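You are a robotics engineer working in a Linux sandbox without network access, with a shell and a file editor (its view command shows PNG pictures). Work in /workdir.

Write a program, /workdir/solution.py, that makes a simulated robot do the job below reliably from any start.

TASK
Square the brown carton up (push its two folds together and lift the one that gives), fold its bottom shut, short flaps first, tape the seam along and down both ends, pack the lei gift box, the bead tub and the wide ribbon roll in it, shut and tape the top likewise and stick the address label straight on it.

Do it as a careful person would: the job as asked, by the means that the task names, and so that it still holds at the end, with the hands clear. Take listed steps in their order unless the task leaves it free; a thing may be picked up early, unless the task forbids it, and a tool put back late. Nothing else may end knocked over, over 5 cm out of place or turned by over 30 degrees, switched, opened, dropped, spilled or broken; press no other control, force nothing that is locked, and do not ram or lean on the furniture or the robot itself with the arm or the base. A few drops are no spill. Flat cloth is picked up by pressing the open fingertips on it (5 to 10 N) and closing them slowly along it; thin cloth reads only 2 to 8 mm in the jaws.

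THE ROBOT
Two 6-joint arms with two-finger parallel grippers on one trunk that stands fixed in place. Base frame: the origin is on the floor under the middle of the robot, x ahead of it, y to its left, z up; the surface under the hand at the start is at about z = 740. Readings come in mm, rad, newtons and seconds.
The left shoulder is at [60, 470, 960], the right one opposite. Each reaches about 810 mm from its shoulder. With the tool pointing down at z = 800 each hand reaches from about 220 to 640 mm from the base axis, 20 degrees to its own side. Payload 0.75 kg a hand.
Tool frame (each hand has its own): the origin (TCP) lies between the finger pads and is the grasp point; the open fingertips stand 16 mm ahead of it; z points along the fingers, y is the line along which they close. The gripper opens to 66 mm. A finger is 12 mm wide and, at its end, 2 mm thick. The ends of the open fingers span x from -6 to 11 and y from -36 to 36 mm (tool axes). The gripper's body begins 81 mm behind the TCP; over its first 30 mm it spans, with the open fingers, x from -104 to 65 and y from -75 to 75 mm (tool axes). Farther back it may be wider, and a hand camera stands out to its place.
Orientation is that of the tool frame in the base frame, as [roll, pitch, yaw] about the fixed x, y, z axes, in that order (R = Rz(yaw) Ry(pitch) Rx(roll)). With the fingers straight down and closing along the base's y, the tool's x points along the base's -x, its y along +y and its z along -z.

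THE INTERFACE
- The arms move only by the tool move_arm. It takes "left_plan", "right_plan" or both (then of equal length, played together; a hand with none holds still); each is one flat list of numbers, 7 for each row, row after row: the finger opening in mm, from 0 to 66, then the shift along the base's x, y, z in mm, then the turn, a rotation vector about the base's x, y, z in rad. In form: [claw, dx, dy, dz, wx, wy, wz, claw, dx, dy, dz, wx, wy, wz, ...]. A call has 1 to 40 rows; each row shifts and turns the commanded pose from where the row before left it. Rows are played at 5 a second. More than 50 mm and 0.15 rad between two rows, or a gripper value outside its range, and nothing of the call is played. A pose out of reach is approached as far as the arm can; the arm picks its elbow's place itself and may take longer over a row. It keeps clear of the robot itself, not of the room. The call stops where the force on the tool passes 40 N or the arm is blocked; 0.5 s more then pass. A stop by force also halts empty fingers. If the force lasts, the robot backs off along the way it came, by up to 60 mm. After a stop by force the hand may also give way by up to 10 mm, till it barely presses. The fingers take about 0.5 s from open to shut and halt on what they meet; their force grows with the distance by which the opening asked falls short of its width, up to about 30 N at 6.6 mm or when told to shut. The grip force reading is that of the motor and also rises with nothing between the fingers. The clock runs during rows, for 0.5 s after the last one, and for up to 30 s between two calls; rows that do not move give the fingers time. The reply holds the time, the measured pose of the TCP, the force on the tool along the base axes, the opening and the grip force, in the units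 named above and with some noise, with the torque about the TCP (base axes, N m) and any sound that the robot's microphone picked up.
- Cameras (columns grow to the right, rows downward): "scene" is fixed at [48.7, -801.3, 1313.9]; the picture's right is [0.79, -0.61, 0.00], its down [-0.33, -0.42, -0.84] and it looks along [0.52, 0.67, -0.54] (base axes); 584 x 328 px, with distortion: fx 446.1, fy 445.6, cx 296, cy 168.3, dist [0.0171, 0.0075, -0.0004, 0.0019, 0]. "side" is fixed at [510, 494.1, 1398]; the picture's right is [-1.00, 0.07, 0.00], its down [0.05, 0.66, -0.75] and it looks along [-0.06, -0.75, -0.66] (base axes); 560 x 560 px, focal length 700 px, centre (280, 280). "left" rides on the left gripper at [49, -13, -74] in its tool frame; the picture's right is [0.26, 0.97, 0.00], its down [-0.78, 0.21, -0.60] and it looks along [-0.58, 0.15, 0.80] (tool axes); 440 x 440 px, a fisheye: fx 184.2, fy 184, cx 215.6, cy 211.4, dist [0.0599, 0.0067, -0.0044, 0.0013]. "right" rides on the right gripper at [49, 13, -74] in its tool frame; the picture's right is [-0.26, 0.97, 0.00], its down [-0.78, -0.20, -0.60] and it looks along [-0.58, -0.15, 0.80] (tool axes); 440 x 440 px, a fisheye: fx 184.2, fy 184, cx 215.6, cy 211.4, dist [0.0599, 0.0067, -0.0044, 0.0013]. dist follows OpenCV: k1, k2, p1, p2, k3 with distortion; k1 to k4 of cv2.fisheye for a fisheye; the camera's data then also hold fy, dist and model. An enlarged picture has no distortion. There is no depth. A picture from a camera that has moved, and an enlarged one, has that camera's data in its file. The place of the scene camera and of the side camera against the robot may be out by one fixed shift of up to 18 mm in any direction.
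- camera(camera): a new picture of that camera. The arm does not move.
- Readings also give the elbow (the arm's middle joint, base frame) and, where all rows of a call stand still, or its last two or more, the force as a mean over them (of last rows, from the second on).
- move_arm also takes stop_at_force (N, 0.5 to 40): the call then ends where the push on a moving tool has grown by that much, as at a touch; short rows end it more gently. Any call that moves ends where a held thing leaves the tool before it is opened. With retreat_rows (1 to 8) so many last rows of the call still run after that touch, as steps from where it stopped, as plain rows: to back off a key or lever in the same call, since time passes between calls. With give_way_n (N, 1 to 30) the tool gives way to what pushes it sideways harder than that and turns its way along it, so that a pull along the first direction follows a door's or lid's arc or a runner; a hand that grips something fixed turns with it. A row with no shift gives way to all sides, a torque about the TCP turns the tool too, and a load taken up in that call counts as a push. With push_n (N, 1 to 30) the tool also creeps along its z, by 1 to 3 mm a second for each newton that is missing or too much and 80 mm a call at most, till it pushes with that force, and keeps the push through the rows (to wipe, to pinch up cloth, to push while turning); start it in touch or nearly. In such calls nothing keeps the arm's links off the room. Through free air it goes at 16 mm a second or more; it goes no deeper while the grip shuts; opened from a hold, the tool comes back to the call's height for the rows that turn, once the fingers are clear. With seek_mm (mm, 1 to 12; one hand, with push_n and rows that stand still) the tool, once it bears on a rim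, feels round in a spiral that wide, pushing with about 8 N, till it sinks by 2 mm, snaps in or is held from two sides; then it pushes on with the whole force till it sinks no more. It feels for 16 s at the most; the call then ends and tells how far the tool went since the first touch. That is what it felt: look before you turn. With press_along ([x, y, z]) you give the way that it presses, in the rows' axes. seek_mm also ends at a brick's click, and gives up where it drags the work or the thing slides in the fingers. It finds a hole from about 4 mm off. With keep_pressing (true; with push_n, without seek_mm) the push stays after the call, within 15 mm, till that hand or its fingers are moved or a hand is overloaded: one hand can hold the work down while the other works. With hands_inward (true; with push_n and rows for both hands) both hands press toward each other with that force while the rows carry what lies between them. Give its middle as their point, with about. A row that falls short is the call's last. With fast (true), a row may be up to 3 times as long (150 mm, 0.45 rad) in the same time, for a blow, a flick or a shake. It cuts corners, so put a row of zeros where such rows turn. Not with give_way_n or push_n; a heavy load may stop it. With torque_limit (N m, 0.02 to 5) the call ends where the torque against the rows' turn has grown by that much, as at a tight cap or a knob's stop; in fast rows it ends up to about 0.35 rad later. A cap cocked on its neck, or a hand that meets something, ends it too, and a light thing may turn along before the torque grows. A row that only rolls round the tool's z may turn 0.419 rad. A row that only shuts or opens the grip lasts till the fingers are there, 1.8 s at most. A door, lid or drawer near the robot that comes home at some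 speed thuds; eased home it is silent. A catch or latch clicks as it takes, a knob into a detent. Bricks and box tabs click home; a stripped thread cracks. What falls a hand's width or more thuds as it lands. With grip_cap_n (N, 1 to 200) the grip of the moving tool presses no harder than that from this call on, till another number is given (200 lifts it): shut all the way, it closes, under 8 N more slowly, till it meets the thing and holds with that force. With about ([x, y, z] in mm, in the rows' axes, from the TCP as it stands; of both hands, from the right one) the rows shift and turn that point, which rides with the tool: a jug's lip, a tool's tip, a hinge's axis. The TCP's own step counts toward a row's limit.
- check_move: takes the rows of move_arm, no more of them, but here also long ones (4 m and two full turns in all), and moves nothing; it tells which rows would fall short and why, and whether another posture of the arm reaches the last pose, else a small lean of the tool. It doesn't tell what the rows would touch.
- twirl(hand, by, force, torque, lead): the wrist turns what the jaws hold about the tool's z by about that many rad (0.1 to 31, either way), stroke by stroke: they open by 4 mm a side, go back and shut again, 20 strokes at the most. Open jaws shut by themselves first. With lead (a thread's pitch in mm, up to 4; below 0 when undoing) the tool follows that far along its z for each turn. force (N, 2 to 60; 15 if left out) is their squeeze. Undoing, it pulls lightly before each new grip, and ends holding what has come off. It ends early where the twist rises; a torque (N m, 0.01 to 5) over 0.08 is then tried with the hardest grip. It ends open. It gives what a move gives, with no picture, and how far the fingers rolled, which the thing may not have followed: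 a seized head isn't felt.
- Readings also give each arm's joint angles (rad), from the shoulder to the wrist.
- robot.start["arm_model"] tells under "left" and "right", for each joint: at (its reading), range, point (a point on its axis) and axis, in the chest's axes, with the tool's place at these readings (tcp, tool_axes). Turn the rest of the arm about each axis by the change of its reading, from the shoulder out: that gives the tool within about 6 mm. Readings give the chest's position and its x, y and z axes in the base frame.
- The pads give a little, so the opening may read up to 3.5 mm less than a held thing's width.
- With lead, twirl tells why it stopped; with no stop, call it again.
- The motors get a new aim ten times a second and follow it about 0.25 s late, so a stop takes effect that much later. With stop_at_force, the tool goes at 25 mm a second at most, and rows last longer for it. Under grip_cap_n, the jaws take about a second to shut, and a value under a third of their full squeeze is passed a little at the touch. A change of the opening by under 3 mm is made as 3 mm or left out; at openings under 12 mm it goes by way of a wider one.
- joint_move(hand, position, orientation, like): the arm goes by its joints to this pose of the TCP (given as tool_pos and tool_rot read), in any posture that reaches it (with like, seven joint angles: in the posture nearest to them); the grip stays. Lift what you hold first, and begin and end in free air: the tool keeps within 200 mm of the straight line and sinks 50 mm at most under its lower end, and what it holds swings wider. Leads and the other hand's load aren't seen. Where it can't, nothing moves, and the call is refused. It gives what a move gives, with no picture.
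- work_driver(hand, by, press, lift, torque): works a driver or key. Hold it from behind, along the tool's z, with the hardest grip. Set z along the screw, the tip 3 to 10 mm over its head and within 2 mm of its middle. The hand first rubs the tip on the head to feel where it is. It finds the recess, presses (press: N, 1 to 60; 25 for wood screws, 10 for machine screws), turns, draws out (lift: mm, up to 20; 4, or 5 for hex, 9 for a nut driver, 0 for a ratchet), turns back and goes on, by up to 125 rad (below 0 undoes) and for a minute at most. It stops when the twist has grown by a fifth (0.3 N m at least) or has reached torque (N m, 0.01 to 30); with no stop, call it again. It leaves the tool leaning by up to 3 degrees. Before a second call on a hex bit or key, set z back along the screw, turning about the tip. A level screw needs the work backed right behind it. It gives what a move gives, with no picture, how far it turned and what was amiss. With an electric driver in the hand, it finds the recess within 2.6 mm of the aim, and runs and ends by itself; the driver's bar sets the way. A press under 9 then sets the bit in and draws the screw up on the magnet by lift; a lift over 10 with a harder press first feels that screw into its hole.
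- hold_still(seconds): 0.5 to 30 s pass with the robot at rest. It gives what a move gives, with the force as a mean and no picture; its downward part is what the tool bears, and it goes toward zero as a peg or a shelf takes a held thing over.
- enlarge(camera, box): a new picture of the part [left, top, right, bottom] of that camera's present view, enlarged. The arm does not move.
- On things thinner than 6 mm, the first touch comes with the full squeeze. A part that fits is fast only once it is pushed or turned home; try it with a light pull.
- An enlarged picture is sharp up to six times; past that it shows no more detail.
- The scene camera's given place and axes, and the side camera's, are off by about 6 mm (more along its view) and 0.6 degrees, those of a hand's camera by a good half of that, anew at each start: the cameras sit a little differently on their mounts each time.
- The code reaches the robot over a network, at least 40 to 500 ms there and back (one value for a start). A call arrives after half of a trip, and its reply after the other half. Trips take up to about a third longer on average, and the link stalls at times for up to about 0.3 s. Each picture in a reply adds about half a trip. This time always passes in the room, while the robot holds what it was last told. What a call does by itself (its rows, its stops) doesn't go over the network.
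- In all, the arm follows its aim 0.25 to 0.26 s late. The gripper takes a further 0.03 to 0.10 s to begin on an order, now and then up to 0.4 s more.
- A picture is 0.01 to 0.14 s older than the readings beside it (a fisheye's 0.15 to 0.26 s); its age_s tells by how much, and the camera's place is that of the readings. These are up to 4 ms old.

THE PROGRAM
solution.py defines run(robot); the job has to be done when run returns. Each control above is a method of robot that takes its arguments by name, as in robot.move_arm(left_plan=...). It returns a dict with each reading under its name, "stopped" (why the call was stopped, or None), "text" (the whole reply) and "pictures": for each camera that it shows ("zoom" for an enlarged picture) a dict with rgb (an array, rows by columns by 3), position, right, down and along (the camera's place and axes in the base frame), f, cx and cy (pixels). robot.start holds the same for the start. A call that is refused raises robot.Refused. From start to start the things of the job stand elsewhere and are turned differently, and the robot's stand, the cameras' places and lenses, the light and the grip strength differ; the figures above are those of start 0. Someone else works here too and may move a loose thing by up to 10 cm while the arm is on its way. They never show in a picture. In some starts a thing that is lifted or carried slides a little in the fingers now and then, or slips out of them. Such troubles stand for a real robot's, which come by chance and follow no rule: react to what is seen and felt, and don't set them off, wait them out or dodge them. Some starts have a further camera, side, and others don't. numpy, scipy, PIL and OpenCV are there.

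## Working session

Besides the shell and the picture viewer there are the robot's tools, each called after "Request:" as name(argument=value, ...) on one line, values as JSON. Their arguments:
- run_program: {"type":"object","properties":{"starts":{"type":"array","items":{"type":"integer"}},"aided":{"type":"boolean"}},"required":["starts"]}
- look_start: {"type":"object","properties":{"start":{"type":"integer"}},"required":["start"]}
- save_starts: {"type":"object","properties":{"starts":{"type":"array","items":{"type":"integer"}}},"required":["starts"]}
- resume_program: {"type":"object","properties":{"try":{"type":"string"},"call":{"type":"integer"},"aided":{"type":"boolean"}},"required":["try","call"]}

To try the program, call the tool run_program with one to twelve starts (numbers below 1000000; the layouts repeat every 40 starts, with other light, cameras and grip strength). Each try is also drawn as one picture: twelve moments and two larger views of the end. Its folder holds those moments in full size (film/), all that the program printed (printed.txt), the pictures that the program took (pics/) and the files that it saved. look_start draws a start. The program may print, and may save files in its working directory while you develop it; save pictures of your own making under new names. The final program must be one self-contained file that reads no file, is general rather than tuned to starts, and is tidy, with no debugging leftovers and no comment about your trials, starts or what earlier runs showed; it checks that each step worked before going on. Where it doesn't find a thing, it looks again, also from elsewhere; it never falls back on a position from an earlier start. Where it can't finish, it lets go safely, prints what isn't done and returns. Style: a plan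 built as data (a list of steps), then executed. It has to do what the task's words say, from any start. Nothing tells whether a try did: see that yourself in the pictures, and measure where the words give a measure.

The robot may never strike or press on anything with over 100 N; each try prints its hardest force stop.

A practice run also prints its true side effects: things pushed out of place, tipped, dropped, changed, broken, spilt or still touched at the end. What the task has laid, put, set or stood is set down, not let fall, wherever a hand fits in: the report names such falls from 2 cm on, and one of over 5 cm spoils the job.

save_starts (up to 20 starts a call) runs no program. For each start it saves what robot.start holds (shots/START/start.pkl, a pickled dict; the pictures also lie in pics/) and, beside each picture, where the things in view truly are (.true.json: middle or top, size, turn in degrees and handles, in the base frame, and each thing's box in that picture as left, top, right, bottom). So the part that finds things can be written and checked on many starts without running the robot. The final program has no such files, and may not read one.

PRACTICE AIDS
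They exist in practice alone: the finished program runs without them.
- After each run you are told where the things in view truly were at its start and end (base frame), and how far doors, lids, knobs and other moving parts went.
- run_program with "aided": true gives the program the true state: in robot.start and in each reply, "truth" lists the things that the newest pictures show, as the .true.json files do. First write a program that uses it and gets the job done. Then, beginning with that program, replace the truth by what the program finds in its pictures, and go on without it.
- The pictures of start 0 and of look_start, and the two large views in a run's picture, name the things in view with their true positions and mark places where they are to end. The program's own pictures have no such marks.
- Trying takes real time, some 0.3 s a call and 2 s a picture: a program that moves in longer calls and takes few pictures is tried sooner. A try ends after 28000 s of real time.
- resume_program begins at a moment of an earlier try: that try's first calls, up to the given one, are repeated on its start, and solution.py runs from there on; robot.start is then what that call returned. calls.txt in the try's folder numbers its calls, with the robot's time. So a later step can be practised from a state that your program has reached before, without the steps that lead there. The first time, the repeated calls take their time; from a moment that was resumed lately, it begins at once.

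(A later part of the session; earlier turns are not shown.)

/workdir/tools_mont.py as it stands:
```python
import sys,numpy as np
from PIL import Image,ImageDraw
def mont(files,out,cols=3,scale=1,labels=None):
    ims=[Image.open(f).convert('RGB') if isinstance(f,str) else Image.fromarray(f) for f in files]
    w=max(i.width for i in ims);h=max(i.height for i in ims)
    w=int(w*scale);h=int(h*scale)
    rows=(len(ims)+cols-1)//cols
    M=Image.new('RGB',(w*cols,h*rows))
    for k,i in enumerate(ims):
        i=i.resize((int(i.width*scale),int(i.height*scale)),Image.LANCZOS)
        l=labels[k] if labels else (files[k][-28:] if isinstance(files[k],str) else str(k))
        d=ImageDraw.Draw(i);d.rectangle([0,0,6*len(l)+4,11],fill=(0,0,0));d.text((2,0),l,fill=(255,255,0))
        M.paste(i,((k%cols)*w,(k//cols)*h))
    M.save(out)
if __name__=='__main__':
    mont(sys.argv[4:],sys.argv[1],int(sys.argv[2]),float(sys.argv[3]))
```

View /workdir/tmp/m.png

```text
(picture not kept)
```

View /workdir/tmp/m2.png

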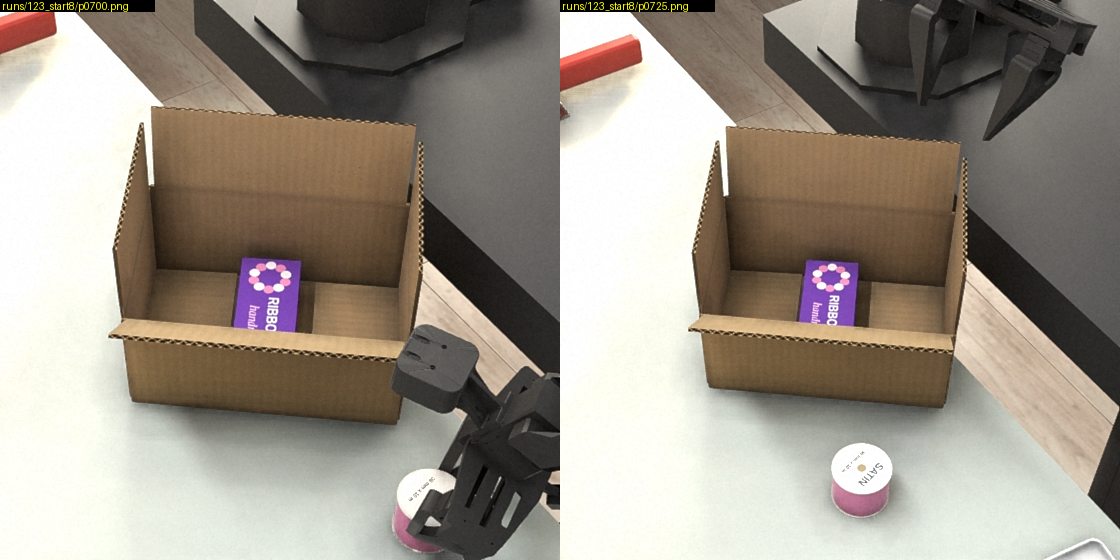

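```bash
cd /workdir; cat > solution.py <<'E'
import numpy as np
def run(robot):
    p=robot.start['pictures']['side']['position']
    if abs(p[0]-775.4)<1: B=[[15,120,205,310],[15,160,110,255]]
    elif abs(p[0]-861.1)<1: B=[[0,370,190,560],[70,465,165,560]]
    elif abs(p[0]+177.6)<1: B=[[325,370,475,520],[380,370,475,465]]
    else: B=[[120,20,330,230],[120,45,215,140]]
    for b in B: robot.enlarge(camera='side',box=b)
E
```

```text
(no output)
```

Request:
run_program(starts=[5,1,11], aided=true)

```text
start 5: the program ran to its end; ended at 1 s after 2 calls; force stops 0; side effects: none; picture: runs/005_start5/film.png
truly, at the start (base frame, mm): brown carton middle [457.0, -86.0, 742.0], turned -90.0 degrees; lei gift box middle [465.0, 178.0, 763.0], turned -91.0 degrees; brown carton inside top [412.0, -86.0, 818.0], turned -90.0 degrees; bead tub middle [393.0, 224.0, 767.0], turned -93.0 degrees; wide ribbon roll middle [388.0, 143.0, 764.0], turned -103.0 degrees; address label middle [596.0, 155.0, 815.0], turned -74.0 degrees; brown carton left bottom flap middle [372.0, -51.0, 748.0], turned to 0.0 degrees (shut 90.0, open 0.0); brown carton front bottom flap middle [368.0, -86.0, 742.0], turned to 0.0 degrees (shut 90.0, open 0.0); brown carton left wall middle [457.0, -51.0, 748.0], turned to 2.0 degrees (shut 90.0, open 0.0); brown carton back bottom flap middle [367.0, -236.0, 751.0], turned to 0.0 degrees (shut 90.0, open 0.0); order tray middle [425.0, 181.0, 746.0], turned -93.0 degrees; brown carton back wall middle [456.0, -236.0, 751.0], turned to 178.0 degrees (shut 90.0, open 0.0); brown carton right bottom flap middle [371.0, -271.0, 744.0], turned to -0.0 degrees (shut 90.0, open 0.0); brown carton left top flap middle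 [542.0, -51.0, 748.0], turned to 0.0 degrees (shut 90.0, open 0.0); brown carton front top flap middle [546.0, -87.0, 742.0], turned to 0.0 degrees (shut 90.0, open 0.0); brown carton right wall middle [456.0, -271.0, 744.0], turned to 2.0 degrees (shut 90.0, open 0.0)
truly, at the end (base frame, mm): brown carton middle [457.0, -86.0, 742.0], turned -90.0 degrees; lei gift box middle [465.0, 178.0, 763.0], turned -91.0 degrees; brown carton inside top [412.0, -86.0, 818.0], turned -90.0 degrees; bead tub middle [393.0, 224.0, 767.0], turned -93.0 degrees; wide ribbon roll middle [388.0, 143.0, 764.0], turned -103.0 degrees; address label middle [596.0, 155.0, 815.0], turned -74.0 degrees; brown carton left bottom flap middle [372.0, -51.0, 748.0], turned to 0.0 degrees (shut 90.0, open 0.0); brown carton front bottom flap middle [368.0, -86.0, 742.0], turned to 0.0 degrees (shut 90.0, open 0.0); brown carton left wall middle [457.0, -51.0, 748.0], turned to 2.0 degrees (shut 90.0, open 0.0); brown carton back bottom flap middle [367.0, -236.0, 751.0], turned to 0.0 degrees (shut 90.0, open 0.0); order tray middle [425.0, 181.0, 746.0], turned -93.0 degrees; brown carton back wall middle [456.0, -236.0, 751.0], turned to 178.0 degrees (shut 90.0, open 0.0); brown carton right bottom flap middle [371.0, -271.0, 744.0], turned to -0.0 degrees (shut 90.0, open 0.0); brown carton left top flap middle [542.0, -51.0, 748.0], turned to 0.0 degrees (shut 90.0, open 0.0); brown carton front top flap middle [546.0, -87.0, 742.0], turned to 0.0 degrees (shut 90.0, open 0.0); brown carton right wall middle [456.0, -271.0, 744.0], turned to 2.0 degrees (shut 90.0, open 0.0)
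truly, parts that move: brown carton left bottom flap turns from 90 (shut) to 0 (open) degrees: 0 at the start, 0 to 0 on the way, 0 at the end; brown carton front bottom flap turns from 90 (shut) to 0 (open) degrees: 0 at the start, 0 to 0 on the way, 0 at the end; brown carton left wall turns from 90 (shut) to 0 (open) degrees: 2 at the start, 2 to 2 on the way, 2 at the end; brown carton back bottom flap turns from 90 (shut) to 0 (open) degrees: 0 at the start, 0 to 0 on the way, 0 at the end; brown carton back wall turns from 90 (shut) to 0 (open) degrees: 178 at the start, 178 to 178 on the way, 178 at the end; brown carton right bottom flap turns from 90 (shut) to 0 (open) degrees: -0 at the start, -0 to -0 on the way, -0 at the end; brown carton left top flap turns from 90 (shut) to 0 (open) degrees: 0 at the start, 0 to 0 on the way, 0 at the end; brown carton front top flap turns from 90 (shut) to 0 (open) degrees: 0 at the start, 0 to 0 on the way, 0 at the end

start 1: the program ran to its end; ended at 0 s after 2 calls; force stops 0; side effects: none; picture: runs/005_start1/film.png
truly, at the start (base frame, mm): lei gift box middle [406.0, 129.0, 763.0], turned -95.0 degrees; brown carton inside top [432.0, -130.0, 818.0], turned -111.0 degrees; bead tub middle [336.0, 180.0, 767.0], turned -97.0 degrees; wide ribbon roll middle [326.0, 99.0, 764.0], turned -107.0 degrees; address label middle [549.0, 123.0, 815.0], turned -85.0 degrees; order tray middle [366.0, 134.0, 746.0], turned -97.0 degrees; label feeder middle [575.0, 125.0, 777.0], turned -85.0 degrees; brown carton left bottom flap middle [408.0, -82.0, 748.0], turned to 0.0 degrees (shut 90.0, open 0.0); brown carton front bottom flap middle [391.0, -113.0, 742.0], turned to 0.0 degrees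 (shut 90.0, open 0.0); brown carton back bottom flap middle [337.0, -253.0, 751.0], turned to 0.0 degrees (shut 90.0, open 0.0); brown carton right bottom flap middle [328.0, -287.0, 744.0], turned to -0.0 degrees (shut 90.0, open 0.0); brown carton left wall middle [487.0, -113.0, 748.0], turned to 2.0 degrees (shut 90.0, open 0.0); brown carton back wall middle [420.0, -285.0, 751.0], turned to 178.0 degrees (shut 90.0, open 0.0); brown carton right wall middle [407.0, -318.0, 744.0], turned to 2.0 degrees (shut 90.0, open 0.0); brown carton left top flap middle [566.0, -144.0, 748.0], turned to 0.0 degrees (shut 90.0, open 0.0)
truly, at the end (base frame, mm): lei gift box middle [406.0, 129.0, 763.0], turned -95.0 degrees; brown carton inside top [432.0, -130.0, 818.0], turned -111.0 degrees; bead tub middle [336.0, 180.0, 767.0], turned -97.0 degrees; wide ribbon roll middle [326.0, 99.0, 764.0], turned -107.0 degrees; address label middle [549.0, 123.0, 815.0], turned -85.0 degrees; order tray middle [366.0, 134.0, 746.0], turned -97.0 degrees; label feeder middle [575.0, 125.0, 777.0], turned -85.0 degrees; brown carton left bottom flap middle [408.0, -82.0, 748.0], turned to 0.0 degrees (shut 90.0, open 0.0); brown carton front bottom flap middle [391.0, -113.0, 742.0], turned to 0.0 degrees (shut 90.0, open 0.0); brown carton back bottom flap middle [337.0, -253.0, 751.0], turned to 0.0 degrees (shut 90.0, open 0.0); brown carton right bottom flap middle [328.0, -287.0, 744.0], turned to -0.0 degrees (shut 90.0, open 0.0); brown carton left wall middle [487.0, -113.0, 748.0], turned to 2.0 degrees (shut 90.0, open 0.0); brown carton back wall middle [420.0, -285.0, 751.0], turned to 178.0 degrees (shut 90.0, open 0.0); brown carton right wall middle [407.0,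 -318.0, 744.0], turned to 2.0 degrees (shut 90.0, open 0.0); brown carton left top flap middle [566.0, -144.0, 748.0], turned to 0.0 degrees (shut 90.0, open 0.0)
truly, parts that move: brown carton left bottom flap turns from 90 (shut) to 0 (open) degrees: 0 at the start, 0 to 0 on the way, 0 at the end; brown carton front bottom flap turns from 90 (shut) to 0 (open) degrees: 0 at the start, 0 to 0 on the way, 0 at the end; brown carton back bottom flap turns from 90 (shut) to 0 (open) degrees: 0 at the start, 0 to 0 on the way, 0 at the end; brown carton right bottom flap turns from 90 (shut) to 0 (open) degrees: -0 at the start, -0 to -0 on the way, -0 at the end; brown carton left wall turns from 90 (shut) to 0 (open) degrees: 2 at the start, 2 to 2 on the way, 2 at the end; brown carton back wall turns from 90 (shut) to 0 (open) degrees: 178 at the start, 178 to 178 on the way, 178 at the end; brown carton right wall turns from 90 (shut) to 0 (open) degrees: 2 at the start, 2 to 2 on the way, 2 at the end; brown carton left top flap turns from 90 (shut) to 0 (open) degrees: 0 at the start, 0 to 0 on the way, 0 at the end

start 11: the program ran to its end; ended at 0 s after 2 calls; force stops 0; side effects: none; picture: runs/005_start11/film.png
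truly, at the start (base frame, mm): brown carton middle [483.0, -246.0, 742.0], turned -105.0 degrees; lei gift box middle [314.0, 44.0, 763.0], turned 100.0 degrees; brown carton inside top [440.0, -235.0, 818.0], turned -105.0 degrees; bead tub middle [394.0, 12.0, 767.0], turned 98.0 degrees; wide ribbon roll middle [383.0, 94.0, 764.0], turned 88.0 degrees; address label middle [528.0, 13.0, 815.0], turned -60.0 degrees; brown carton back bottom flap middle [359.0, -368.0, 751.0], turned to 0.0 degrees (shut 90.0, open 0.0); brown carton front bottom flap middle [397.0, -223.0, 742.0], turned to 0.0 degrees (shut 90.0, open 0.0); brown carton left bottom flap middle [409.0, -190.0, 748.0], turned to 0.0 degrees (shut 90.0, open 0.0); brown carton back wall middle [445.0, -391.0, 751.0], turned to 178.0 degrees (shut 90.0, open 0.0); brown carton left wall middle [492.0, -212.0, 748.0], turned to 2.0 degrees (shut 90.0, open 0.0); brown carton back top flap middle [531.0, -413.0, 751.0], turned to 0.0 degrees (shut 90.0, open 0.0); order tray middle [354.0, 49.0, 746.0], turned 98.0 degrees; brown carton front top flap middle [569.0, -268.0, 742.0], turned to 0.0 degrees (shut 90.0, open 0.0); brown carton left top flap middle [574.0, -233.0, 748.0], turned to 0.0 degrees (shut 90.0, open 0.0); label feeder middle [550.0, 26.0, 777.0], turned -60.0 degrees
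truly, at the end (base frame, mm): brown carton middle [483.0, -246.0, 742.0], turned -105.0 degrees; lei gift box middle [314.0, 44.0, 763.0], turned 100.0 degrees; brown carton inside top [440.0, -235.0, 818.0], turned -105.0 degrees; bead tub middle [394.0, 12.0, 767.0], turned 98.0 degrees; wide ribbon roll middle [383.0, 94.0, 764.0], turned 88.0 degrees; address label middle [528.0, 13.0, 815.0], turned -60.0 degrees; brown carton back bottom flap middle [359.0, -368.0, 751.0], turned to 0.0 degrees (shut 90.0, open 0.0); brown carton front bottom flap middle [397.0, -223.0, 742.0], turned to 0.0 degrees (shut 90.0, open 0.0); brown carton left bottom flap middle [409.0, -190.0, 748.0], turned to 0.0 degrees (shut 90.0, open 0.0); brown carton back wall middle [445.0, -391.0, 751.0], turned to 178.0 degrees (shut 90.0, open 0.0); brown carton left wall middle [492.0, -212.0, 748.0], turned to 2.0 degrees (shut 90.0, open 0.0); brown carton back top flap middle [531.0, -413.0, 751.0], turned to 0.0 degrees (shut 90.0, open 0.0); order tray middle [354.0, 49.0, 746.0], turned 98.0 degrees; brown carton front top flap middle [569.0, -268.0, 742.0], turned to 0.0 degrees (shut 90.0, open 0.0); brown carton left top flap middle [574.0, -233.0, 748.0], turned to 0.0 degrees (shut 90.0, open 0.0); label feeder middle [550.0, 26.0, 777.0], turned -60.0 degrees
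truly, parts that move: brown carton back bottom flap turns from 90 (shut) to 0 (open) degrees: 0 at the start, 0 to 0 on the way, 0 at the end; brown carton front bottom flap turns from 90 (shut) to 0 (open) degrees: 0 at the start, 0 to 0 on the way, 0 at the end; brown carton left bottom flap turns from 90 (shut) to 0 (open) degrees: 0 at the start, 0 to 0 on the way, 0 at the end; brown carton back wall turns from 90 (shut) to 0 (open) degrees: 178 at the start, 178 to 178 on the way, 178 at the end; brown carton left wall turns from 90 (shut) to 0 (open) degrees: 2 at the start, 2 to 2 on the way, 2 at the end; brown carton back top flap turns from 90 (shut) to 0 (open) degrees: 0 at the start, 0 to 0 on the way, 0 at the end; brown carton front top flap turns from 90 (shut) to 0 (open) degrees: 0 at the start, 0 to 0 on the way, 0 at the end; brown carton left top flap turns from 90 (shut) to 0 (open) degrees: 0 at the start, 0 to 0 on the way, 0 at the end
```

```bash
cd /workdir; python3 tools_mont.py tmp/m.png 3 1 $(for d in $(ls -d runs/* | tail -3); do ls $d/pics/*zoom*.png; done)
```

```text
(no output)
```

View /workdir/tmp/m.png

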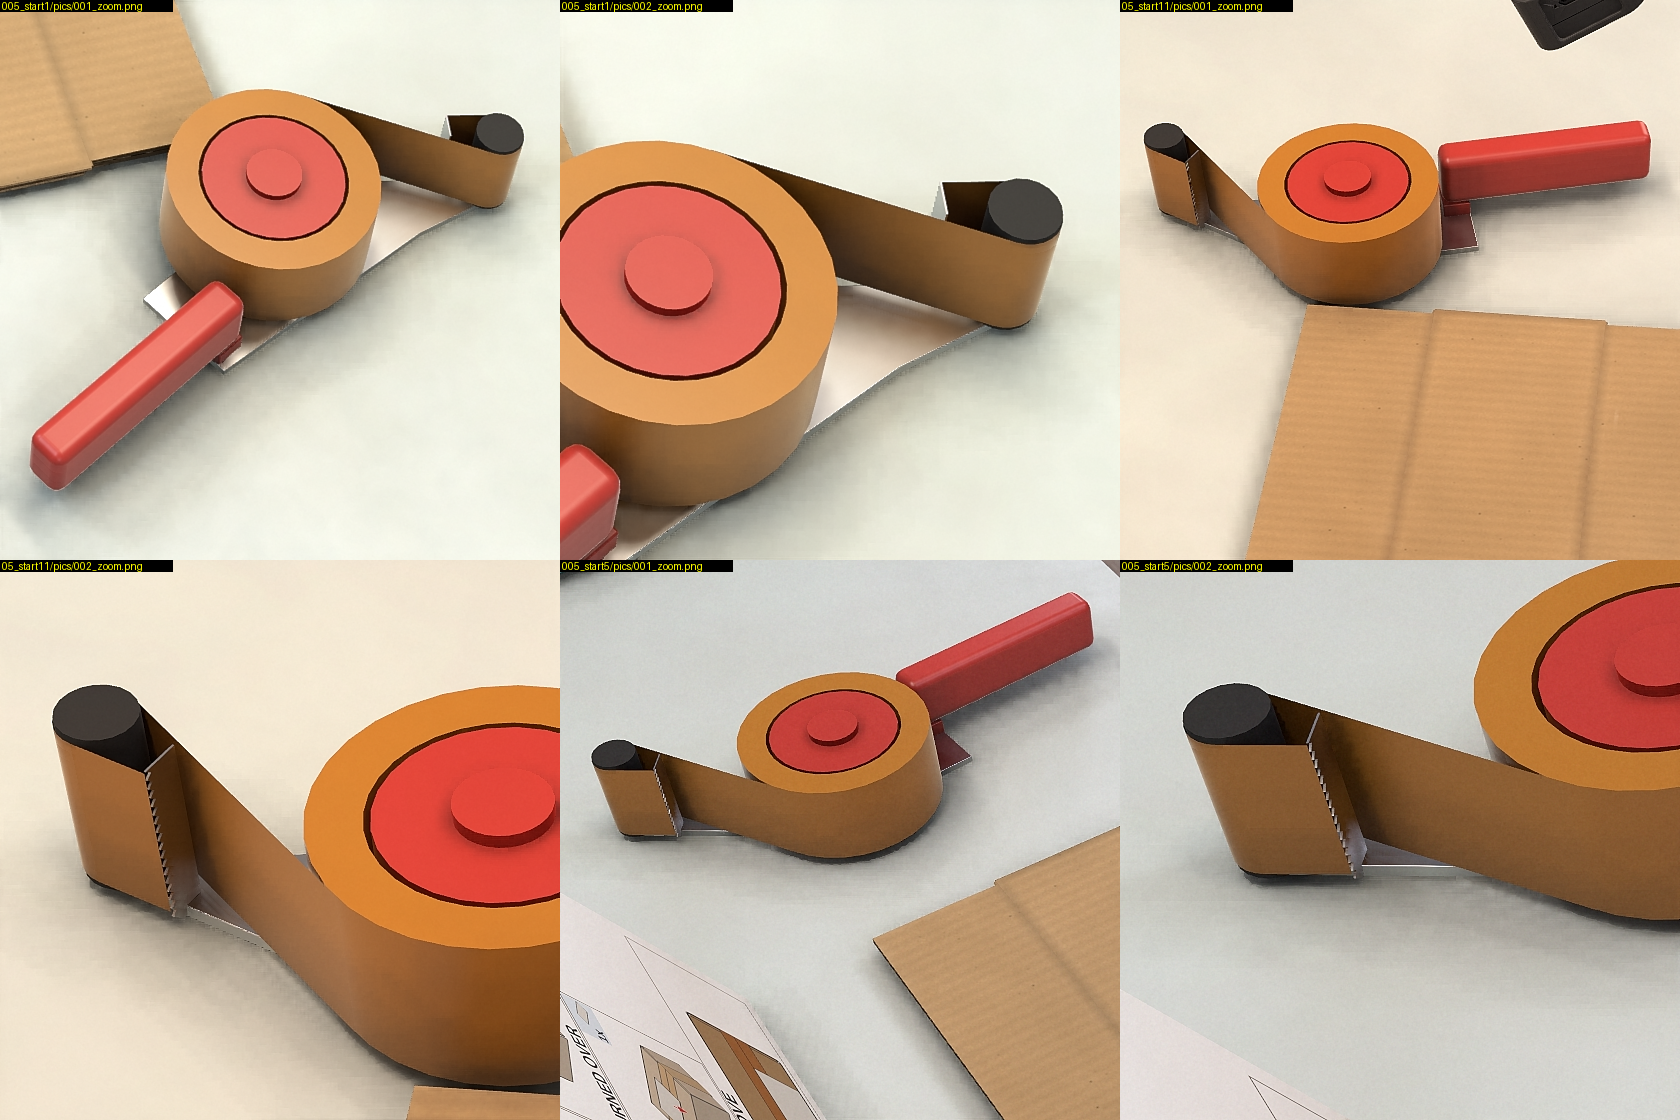

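```bash
cd /workdir; mkdir -p dev
cat > dev/kin.py <<'E'
import numpy as np
from scipy.spatial.transform import Rotation as Rot
def Rx(a): c,s=np.cos(a),np.sin(a); return np.array([[1,0,0],[0,c,-s],[0,s,c]])
def Ry(a): c,s=np.cos(a),np.sin(a); return np.array([[c,0,s],[0,1,0],[-s,0,c]])
def Rz(a): c,s=np.cos(a),np.sin(a); return np.array([[c,-s,0],[s,c,0],[0,0,1]])
def rv(R): return Rot.from_matrix(R).as_rotvec()
def Rv(v): return Rot.from_rotvec(v).as_matrix()
def V(*a): return np.array(a,float)
def unit(v): v=np.asarray(v,float); return v/np.linalg.norm(v)
rad=np.radians; deg=np.degrees
def tool(az,tilt,roll=0):
    """fingers lean `tilt` deg from straight down toward azimuth az; roll about z."""
    return Rz(rad(az))@Ry(np.pi-rad(tilt))@Rz(rad(roll))
SH={'left':V(60,470,960),'right':V(60,-470,960)}
L1,L2,L3,OFF=305.85,300.0,199.7,0.196
LIM=np.array([[-3.054,3.054],[-1.815,1.2217],[0.035,3.107],[-3.054,3.054],[-1.8326,2.199],[-3.054,3.054]])
def q6(hand,j):
    s=-1 if hand=='left' else 1
    return np.array([s*j[0],j[1],j[3],s*j[4],j[5],s*j[6]])
def q7(hand,q):
    s=-1 if hand=='left' else 1
    return [s*q[0],q[1],0.0,q[2],s*q[3],q[4],s*q[5]]
def fk(hand,q):
    A=Rz(q[0]); e=SH[hand]+A@Ry(q[1]+OFF)@V(0,0,L1); B=A@Ry(q[1]+q[2]); w=e+B@V(0,0,L2)
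    R=B@Rz(q[3])@Ry(q[4])@Rz(q[5]); return w+R@V(0,0,L3),R,e,w
def ik(hand,p,R,flip=False):
    w=p-R[:,2]*L3-SH[hand]; d=np.linalg.norm(w)
    if d>L1+L2-0.5: return None
    q0=np.arctan2(w[1],w[0]); ph=np.arctan2(np.hypot(w[0],w[1]),w[2])
    a=np.arccos(np.clip((L1*L1+d*d-L2*L2)/(2*L1*d),-1,1)); b=np.arccos(np.clip((d*d-L1*L1-L2*L2)/(2*L1*L2),-1,1))
    q1=ph-a-OFF; q2=b+OFF
    M=(Rz(q0)@Ry(q1+q2)).T@R
    s=-1 if flip else 1
    return np.array([q0,q1,q2,np.arctan2(s*M[1,2],s*M[0,2]),s*np.arccos(np.clip(M[2,2],-1,1)),np.arctan2(s*M[2,1],-s*M[2,0])])
E
cat > dev/exp.py <<'E'
import numpy as np, pickle, time, os
from kin import *
np.set_printoptions(precision=1,suppress=True,linewidth=200)
H=('left','right')
class X:
    def __init__(s,robot,frm=None):
        s.rb=robot; s.r=robot.start; s.n=0; s.log=[]; s.pics=[]
        if frm:
            d=pickle.load(open(f'/workdir/runs/{frm[0]}/st_{frm[1]}.pkl','rb')); s.cmd=d['cmd']; s.r=d['r']; s.n=frm[1]; s.k=d['k']
        else:
            s.cmd={h:[*s.meas(h),66.] for h in H}; s.k={}
    def mark(s,name=''):
        pickle.dump(dict(cmd=s.cmd,r={k:v for k,v in s.r.items() if k!='pictures'},k=s.k),open(f'st_{s.n}.pkl','wb')); print('MARK',name,s.n)
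    def meas(s,h): return np.array(s.r[h+'_tool_pos'],float),Rot.from_euler('xyz',s.r[h+'_tool_rot']).as_matrix()
    def call(s,name,**k):
        r=getattr(s.rb,name)(**k); s.n+=1
        if 'left_tool_pos' in r: s.r=r
        return r
    def rows(s,h,wps,n):
        p,R,g=s.cmd[h]; out=[]
        for (p2,R2,g2),m in zip(wps,n):
            dp=(p2-p)/m; dw=rv(R2@R.T)/m
            out+=[[g2,*dp,*dw]]*m; p,R,g=p2,R2,g2
        return out,[p,R,g]
    def go(s,left=None,right=None,v=30,w=0.12,wait=0,say=True,**kw):
        P={h:x for h,x in (('left',left),('right',right)) if x is not None}
        N=None
        for h in P:
            x=P[h] if isinstance(P[h],list) else [P[h]]
            cur=s.cmd[h]; full=[]; n=[]
            for wp in x:
                wp=list(wp)+[None]*(3-len(wp)); wp=[c if a is None else a for a,c in zip(wp,cur)]; wp[0]=np.array(wp[0],float)
                n.append(int(max(1,np.ceil(np.linalg.norm(wp[0]-cur[0])/v),np.ceil(np.linalg.norm(rv(wp[1]@cur[1].T))/w)))); full.append(wp); cur=wp
            P[h]=full; N=n if N is None else [max(a,b) for a,b in zip(N,n)]
        RW={}; END={}
        for h in P:
            RW[h],END[h]=s.rows(h,P[h],N); RW[h]+=[[END[h][2],0,0,0,0,0,0]]*wait
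        tot=sum(N)+wait
        for i in range(0,tot,40):
            r=s.call('move_arm',**{h+'_plan':[float(a) for row in RW[h][i:i+40] for a in row] for h in P},**kw)
            if r['stopped']: break
        for h in P:
            s.cmd[h]=END[h] if not r['stopped'] else [*s.meas(h),END[h][2]]
        if r['stopped']: print('STOPPED',r['stopped'])
        for k in r:
            if 'sound' in k or 'note' in k: print(k,r[k])
        if say:
            for h in P: s.say(h)
        return r
    def say(s,h):
        p,R=s.meas(h); c=s.cmd[h]
        print(f"{s.n} t{s.r['time']:.0f} {h[0]} p{p} e{p-c[0]} er{deg(rv(R@c[1].T))} F{np.array(s.r[h+'_force'])} w{s.r[h+'_width']} g{s.r[h+'_finger_force']}")
    def fix(s,h,p,R,n=2,**kw):
        for _ in range(n):
            m,M=s.meas(h); c=s.cmd[h]
            s.go(**{h:(c[0]+(p-m),R@M.T@c[1])},**kw)
    def pic(s,cam,box=None,truth=False):
        r=s.call('enlarge',camera=cam,box=box) if box else s.call('camera',camera=cam)
        p=list(r['pictures'].values())[0]; T={t['name']:t for t in r.get('truth',[])}; s.T=T
        pickle.dump(dict(cam=cam,pic={k:v for k,v in p.items() if k!='rgb'},T=T,r={k:v for k,v in s.r.items() if k!='pictures'}),open(f'pic_{s.n}.pkl','wb'))
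        from PIL import Image
        Image.fromarray(p['rgb']).save(f'p{s.n:03d}_{cam}.png')
        if truth: print(s.n,'TRUTH',{n.replace('brown carton ',''):t['now'] for n,t in T.items() if 'now' in t},{k:T['brown carton'][k] for k in ('centre','yaw','tilt')} if 'brown carton' in T else '')
        return p
E
cat > solution.py <<'E'
import sys; sys.path.insert(0,'/workdir/dev')
from exp import *
def run(robot):
    x=X(robot); t=time.time()
    r=x.go(left=(None,None,66),right=(None,None,66)); print(r['text'],r.keys(),list(r['pictures']))
    x.go(left=(None,None,66),right=(None,None,66))
    x.go(left=(V(445,10,850),tool(-60,25,0),0),right=(V(445,-410,850),tool(0,0,0),0))
    x.go(left=(None,),right=(None,),wait=3)
    x.go(left=(None,),right=(None,),wait=3)
    print(time.time()-t)
    for z in (820,800,790,780,775,770,765,760,755,750,745):
        x.go(left=(V(445,10,z),),right=(V(445,-410,z),),v=10,wait=2)
    print(time.time()-t)
    for c in ('left','right','side','scene'): x.pic(c,truth=True)
    print(time.time()-t)
    x.mark()
E
```

```text
(no output)
```

Request:
run_program(starts=[2], aided=true)

```text
start 2: the program ran to its end; ended at 23 s after 20 calls; force stops 0; side effects: none; picture: runs/006_start2/film.png
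truly, at the start (base frame, mm): brown carton middle [445.0, -125.0, 742.0], turned -90.0 degrees; lei gift box middle [400.0, 144.0, 763.0], turned -115.0 degrees; brown carton inside top [400.0, -125.0, 818.0], turned -90.0 degrees; bead tub middle [352.0, 215.0, 767.0], turned -117.0 degrees; wide ribbon roll middle [315.0, 142.0, 764.0], turned -127.0 degrees; address label middle [539.0, 120.0, 815.0], turned -90.0 degrees; order tray middle [364.0, 162.0, 746.0], turned -117.0 degrees; label feeder middle [565.0, 120.0, 777.0], turned -90.0 degrees; brown carton left bottom flap middle [360.0, -90.0, 748.0], turned to 0.0 degrees (shut 90.0, open 0.0); brown carton front bottom flap middle [356.0, -125.0, 742.0], turned to 0.0 degrees (shut 90.0, open 0.0); brown carton left wall middle [445.0, -90.0, 748.0], turned to 2.0 degrees (shut 90.0, open 0.0); brown carton back bottom flap middle [356.0, -275.0, 751.0], turned to 0.0 degrees (shut 90.0, open 0.0); brown carton left top flap middle [530.0, -90.0, 748.0], turned to 0.0 degrees (shut 90.0, open 0.0); brown carton back wall middle [445.0, -275.0, 751.0], turned to 178.0 degrees (shut 90.0, open 0.0); brown carton front top flap middle [534.0, -125.0, 742.0], turned to 0.0 degrees (shut 90.0, open 0.0); brown carton back top flap middle [534.0, -275.0, 751.0], turned to 0.0 degrees (shut 90.0, open 0.0)
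truly, at the end (base frame, mm): brown carton middle [445.0, -125.0, 742.0], turned -90.0 degrees; lei gift box middle [400.0, 144.0, 763.0], turned -115.0 degrees; brown carton inside top [400.0, -125.0, 818.0], turned -90.0 degrees; bead tub middle [352.0, 215.0, 767.0], turned -117.0 degrees; wide ribbon roll middle [315.0, 142.0, 764.0], turned -127.0 degrees; address label middle [539.0, 120.0, 815.0], turned -90.0 degrees; brown carton left wall middle [445.0, -90.0, 748.0], turned to 2.0 degrees (shut 90.0, open 0.0); brown carton right wall middle [445.0, -310.0, 744.0], turned to 2.0 degrees (shut 90.0, open 0.0); red tape gun middle [455.0, -520.0, 769.0], turned 0.0 degrees; brown carton left bottom flap middle [360.0, -90.0, 748.0], turned to 0.0 degrees (shut 90.0, open 0.0); brown carton right bottom flap middle [360.0, -310.0, 744.0], turned to -0.0 degrees (shut 90.0, open 0.0); brown carton left top flap middle [530.0, -90.0, 748.0], turned to 0.0 degrees (shut 90.0, open 0.0); brown carton back wall middle [445.0, -275.0, 751.0], turned to 178.0 degrees (shut 90.0, open 0.0); brown carton front bottom flap middle [356.0, -125.0, 742.0], turned to 0.0 degrees (shut 90.0, open 0.0); brown carton back bottom flap middle [356.0, -275.0, 751.0], turned to 0.0 degrees (shut 90.0, open 0.0); brown carton back top flap middle [534.0, -275.0, 751.0], turned to 0.0 degrees (shut 90.0, open 0.0)
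truly, parts that move: brown carton left bottom flap turns from 90 (shut) to 0 (open) degrees: 0 at the start, 0 to 0 on the way, 0 at the end; brown carton front bottom flap turns from 90 (shut) to 0 (open) degrees: 0 at the start, 0 to 0 on the way, 0 at the end; brown carton left wall turns from 90 (shut) to 0 (open) degrees: 2 at the start, 2 to 2 on the way, 2 at the end; brown carton back bottom flap turns from 90 (shut) to 0 (open) degrees: 0 at the start, 0 to 0 on the way, 0 at the end; brown carton left top flap turns from 90 (shut) to 0 (open) degrees: 0 at the start, 0 to 0 on the way, 0 at the end; brown carton back wall turns from 90 (shut) to 0 (open) degrees: 178 at the start, 178 to 178 on the way, 178 at the end; brown carton front top flap turns from 90 (shut) to 0 (open) degrees: 0 at the start, 0 to 0 on the way, 0 at the end; brown carton back top flap turns from 90 (shut) to 0 (open) degrees: 0 at the start, 0 to 0 on the way, 0 at the end
F[0.3 0.5 1.4] w0.0 g20.7
10 t14 l p[443.    9.2 778.7] e[-2.  -0.8  3.7] er[-0.8  0.8 -0.5] F[ 0.1 -1.2  1.3] w0.0 g22.1
10 t14 r p[ 443.8 -409.8  780.8] e[-1.2  0.2  5.8] er[ 0.9 -0.5  0.2] F[0.4 0.4 0.3] w0.0 g20.4
11 t16 l p[442.4   9.8 773.2] e[-2.6 -0.2  3.2] er[-0.6  0.9 -0.4] F[0.3 0.7 1.2] w0.0 g21.2
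11 t16 r p[ 443.6 -409.7  774.9] e[-1.4  0.3  4.9] er[ 0.9 -0.5  0.1] F[0.8 0.1 0.9] w0.0 g20.1
12 t17 l p[442.3   9.9 768.3] e[-2.7 -0.1  3.3] er[-0.7  1.  -0.5] F[ 0.1 -0.6  2.6] w0.0 g21.9
12 t17 r p[ 443.3 -409.6  770.2] e[-1.7  0.4  5.2] er[ 0.9 -0.4  0.1] F[-0.4 -0.1  0.8] w0.0 g20.4
13 t18 l p[442.6   9.7 764.3] e[-2.4 -0.3  4.3] er[-0.8  0.8 -0.4] F[-0.2 -1.5  0.9] w0.0 g21.5
13 t18 r p[ 443.7 -409.7  765. ] e[-1.3  0.3  5. ] er[ 0.9 -0.5  0.1] F[1.1 1.  1.1] w0.0 g20.7
14 t19 l p[442.4  10.1 762. ] e[-2.6  0.1  7. ] er[-0.8  0.9 -0.5] F[-4.3  5.2  9.9] w0.0 g20.9
14 t19 r p[ 443.3 -409.7  760. ] e[-1.7  0.3  5. ] er[ 0.9 -0.4  0.1] F[ 0.5 -0.4  0.9] w0.0 g20.8
15 t20 l p[442.9   9.7 761.9] e[-2.1 -0.3 11.9] er[-0.9  0.8 -0.5] F[-7.9  9.5 16. ] w0.0 g20.7
15 t20 r p[ 442.9 -409.8  755.8] e[-2.1  0.2  5.8] er[ 0.9 -0.3  0.1] F[-1.  -1.2  6.7] w0.0 g20.3
16 t22 l p[443.3   9.5 761.4] e[-1.7 -0.5 16.4] er[-1.1  0.7 -0.5] F[-14.4  16.7  24.5] w0.0 g21.3
16 t22 r p[ 443.2 -410.   755.5] e[-1.8  0.  10.5] er[ 0.9 -0.4  0.1] F[-6.4 -1.7 20.7] w0.0 g20.2
15.1208815574646
17 TRUTH {'left wall': 2.0, 'left bottom flap': 0.0, 'left top flap': 0.0, 'back wall': 178.0, 'front bottom flap': 0.0, 'back bottom flap': 0.0, 'back top flap': 0.0, 'front top flap': 0.0} {'centre': [445.0, -125.0, 742.0], 'yaw': -90.0, 'tilt': 0}
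18 TRUTH {'left wall': 2.0, 'right wall': 2.0, 'left bottom flap': 0.0, 'right bottom flap': -0.0, 'left top flap': 0.0, 'back wall': 178.0, 'front bottom flap': 0.0, 'back bottom flap': 0.0, 'back top flap': 0.0} {'centre': [445.0, -125.0, 742.0], 'yaw': -90.0, 'tilt': 0}
19 TRUTH {'left wall': 2.0, 'right wall': 2.0, 'left bottom flap': 0.0, 'right bottom flap': -0.0, 'left top flap': 0.0, 'back wall': 178.0, 'front bottom flap': 0.0, 'back bottom flap': 0.0, 'back top flap': 0.0} {'centre': [445.0, -125.0, 742.0], 'yaw': -90.0, 'tilt': 0}
20 TRUTH {'left wall': 2.0, 'right wall': 2.0, 'left bottom flap': 0.0, 'right bottom flap': -0.0, 'left top flap': 0.0, 'back wall': 178.0, 'front bottom flap': 0.0, 'back bottom flap': 0.0, 'back top flap': 0.0} {'centre': [445.0, -125.0, 742.0], 'yaw': -90.0, 'tilt': 0}
17.836417198181152
MARK  20
```

```bash
cd /workdir; cat > last.sh <<'E'
#!/bin/bash
# last.sh [cols scale] : print last run's output, montage of own pictures
d=$(ls -d runs/* | sort -V | tail -1); echo $d; cat $d/printed.txt | cut -c1-260
python3 tools_mont.py tmp/m.png ${1:-3} ${2:-1} $d/p[0-9]*.png; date
E
chmod +x last.sh; ./last.sh 2 1.3
```

```text
runs/006_start2
1 t1 l p[397.  125.9 968.9] e[ 0.3 -0.5 -0.1] er[-0.2  0.   0. ] F[ 1.6 -1.4  0.2] w65.9 g0.1
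1 t1 r p[ 326.1 -134.3 1041.7] e[-0.2 -0.5  0.1] er[-0.2  0.1  0. ] F[-1.1 -2.3 -1.7] w65.9 g0.0
time: 0.8
left_tool_pos: [397.0, 125.9, 968.9]
left_tool_rot: [3.131, -0.012, 3.138]
left_force: [1.6, -1.4, 0.2]
left_mean force: [1.32, -1.31, 0.59]
left_torque: [0.09, 0.07, -0.01]
left_width: 65.9
left_finger_force: 0.1
left_joint angles: [0.796, 0.461, 0.0, 1.222, 0.002, 1.475, 0.791]
left_elbow: [191.1, 337.1, 1202.2]
right_tool_pos: [326.1, -134.3, 1041.7]
right_tool_rot: [-3.126, -0.012, -3.138]
right_force: [-1.1, -2.3, -1.7]
right_mean force: [-1.61, -1.9, -0.92]
right_torque: [0.09, -0.05, -0.01]
right_width: 65.9
right_finger_force: 0.0
right_joint angles: [0.901, 0.251, 0.0, 1.3, 0.0, 1.609, 0.895]
right_elbow: [142.1, -365.9, 1236.0]
left joints allow a turn about the tool's z of: [3.84, -2.269]
right joints allow a turn about the tool's z of: [2.094, -3.84]
chest position: [-0.1, 0.0, 960.2]
chest axes: [[1.0, 0.0, 0.0], [0.0, 1.0, 0.0], [0.0, 0.0, 1.0]] dict_keys(['stopped', 'text', 'time', 'left_tool_pos', 'left_tool_rot', 'left_force', 'left_mean force', 'left_torque', 'left_width', 'left_finger_force', 'left_joint angles', 'left_elbow', 'right
2 t2 l p[397.  125.9 968.9] e[ 0.3 -0.5 -0.1] er[-0.2  0.   0. ] F[ 0.4 -0.8  0.9] w65.9 g0.1
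2 t2 r p[ 326.1 -134.3 1041.8] e[-0.2 -0.5  0.2] er[-0.2  0.1  0. ] F[-1.1 -2.4 -1.3] w65.9 g0.1
3 t5 l p[439.5  12.2 849.7] e[-5.5  2.2 -0.3] er[ 0.2  1.3 -0.5] F[-3.   3.8  0.8] w0.0 g21.1
3 t5 r p[ 444.2 -409.6  854.2] e[-0.8  0.4  4.2] er[ 0.8 -0.5  0. ] F[0.1 0.  2.2] w0.0 g20.4
4 t6 l p[440.1  11.8 849.7] e[-4.9  1.8 -0.3] er[-0.   1.3 -0.4] F[-4.1  2.7  0.1] w0.0 g21.5
4 t6 r p[ 444.2 -409.6  853.6] e[-0.8  0.4  3.6] er[ 0.8 -0.4  0.1] F[0.  0.3 0.7] w0.0 g20.2
5 t8 l p[440.3  11.6 849.8] e[-4.7  1.6 -0.2] er[-0.   1.3 -0.4] F[-3.8  3.8  0.4] w0.0 g21.0
5 t8 r p[ 444.  -409.6  853.3] e[-1.   0.4  3.3] er[ 0.8 -0.4  0.1] F[ 0.5 -0.2  1.9] w0.0 g20.6
5.1335625648498535
6 t9 l p[441.9   9.3 824.3] e[-3.1 -0.7  4.3] er[-0.8  0.8 -0.4] F[ 0.3 -0.8  1.8] w0.0 g21.1
6 t9 r p[ 444.1 -409.6  824.8] e[-0.9  0.4  4.8] er[ 0.8 -0.4  0.2] F[ 0.9 -0.5  1.1] w0.0 g20.0
7 t11 l p[442.8   9.1 804.5] e[-2.2 -0.9  4.5] er[-0.8  0.8 -0.5] F[ 1.2 -0.8  1.9] w0.0 g21.1
7 t11 r p[ 443.9 -409.6  804.9] e[-1.1  0.4  4.9] er[ 0.9 -0.4  0.2] F[ 1.4 -0.3  1.1] w0.0 g20.2
8 t12 l p[443.2   9.  794.4] e[-1.8 -1.   4.4] er[-0.7  0.8 -0.5] F[-0.5 -0.5  0.9] w0.0 g20.7
8 t12 r p[ 443.9 -409.6  794.8] e[-1.1  0.4  4.8] er[ 0.9 -0.5  0.1] F[0.7 0.9 1.5] w0.0 g21.0
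9 t13 l p[443.3   9.  784. ] e[-1.7 -1.   4. ] er[-0.7  0.8 -0.5] F[-0.1 -0.8  1.5] w0.0 g20.9
9 t13 r p[ 443.7 -409.8  785.5] e[-1.3  0.2  5.5] er[ 0.9 -0.5  0.2] F[0.3 0.5 1.4] w0.0 g20.7
10 t14 l p[443.    9.2 778.7] e[-2.  -0.8  3.7] er[-0.8  0.8 -0.5] F[ 0.1 -1.2  1.3] w0.0 g22.1
10 t14 r p[ 443.8 -409.8  780.8] e[-1.2  0.2  5.8] er[ 0.9 -0.5  0.2] F[0.4 0.4 0.3] w0.0 g20.4
11 t16 l p[442.4   9.8 773.2] e[-2.6 -0.2  3.2] er[-0.6  0.9 -0.4] F[0.3 0.7 1.2] w0.0 g21.2
11 t16 r p[ 443.6 -409.7  774.9] e[-1.4  0.3  4.9] er[ 0.9 -0.5  0.1] F[0.8 0.1 0.9] w0.0 g20.1
12 t17 l p[442.3   9.9 768.3] e[-2.7 -0.1  3.3] er[-0.7  1.  -0.5] F[ 0.1 -0.6  2.6] w0.0 g21.9
12 t17 r p[ 443.3 -409.6  770.2] e[-1.7  0.4  5.2] er[ 0.9 -0.4  0.1] F[-0.4 -0.1  0.8] w0.0 g20.4
13 t18 l p[442.6   9.7 764.3] e[-2.4 -0.3  4.3] er[-0.8  0.8 -0.4] F[-0.2 -1.5  0.9] w0.0 g21.5
13 t18 r p[ 443.7 -409.7  765. ] e[-1.3  0.3  5. ] er[ 0.9 -0.5  0.1] F[1.1 1.  1.1] w0.0 g20.7
14 t19 l p[442.4  10.1 762. ] e[-2.6  0.1  7. ] er[-0.8  0.9 -0.5] F[-4.3  5.2  9.9] w0.0 g20.9
14 t19 r p[ 443.3 -409.7  760. ] e[-1.7  0.3  5. ] er[ 0.9 -0.4  0.1] F[ 0.5 -0.4  0.9] w0.0 g20.8
15 t20 l p[442.9   9.7 761.9] e[-2.1 -0.3 11.9] er[-0.9  0.8 -0.5] F[-7.9  9.5 16. ] w0.0 g20.7
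15 t20 r p[ 442.9 -409.8  755.8] e[-2.1  0.2  5.8] er[ 0.9 -0.3  0.1] F[-1.  -1.2  6.7] w0.0 g20.3
16 t22 l p[443.3   9.5 761.4] e[-1.7 -0.5 16.4] er[-1.1  0.7 -0.5] F[-14.4  16.7  24.5] w0.0 g21.3
16 t22 r p[ 443.2 -410.   755.5] e[-1.8  0.  10.5] er[ 0.9 -0.4  0.1] F[-6.4 -1.7 20.7] w0.0 g20.2
15.1208815574646
17 TRUTH {'left wall': 2.0, 'left bottom flap': 0.0, 'left top flap': 0.0, 'back wall': 178.0, 'front bottom flap': 0.0, 'back bottom flap': 0.0, 'back top flap': 0.0, 'front top flap': 0.0} {'centre': [445.0, -125.0, 742.0], 'yaw': -90.0, 'tilt': 0}
18 TRUTH {'left wall': 2.0, 'right wall': 2.0, 'left bottom flap': 0.0, 'right bottom flap': -0.0, 'left top flap': 0.0, 'back wall': 178.0, 'front bottom flap': 0.0, 'back bottom flap': 0.0, 'back top flap': 0.0} {'centre': [445.0, -125.0, 742.0], 'yaw': -90.
19 TRUTH {'left wall': 2.0, 'right wall': 2.0, 'left bottom flap': 0.0, 'right bottom flap': -0.0, 'left top flap': 0.0, 'back wall': 178.0, 'front bottom flap': 0.0, 'back bottom flap': 0.0, 'back top flap': 0.0} {'centre': [445.0, -125.0, 742.0], 'yaw': -90.
20 TRUTH {'left wall': 2.0, 'right wall': 2.0, 'left bottom flap': 0.0, 'right bottom flap': -0.0, 'left top flap': 0.0, 'back wall': 178.0, 'front bottom flap': 0.0, 'back bottom flap': 0.0, 'back top flap': 0.0} {'centre': [445.0, -125.0, 742.0], 'yaw': -90.
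17.836417198181152
MARK  20
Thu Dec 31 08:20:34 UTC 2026
```

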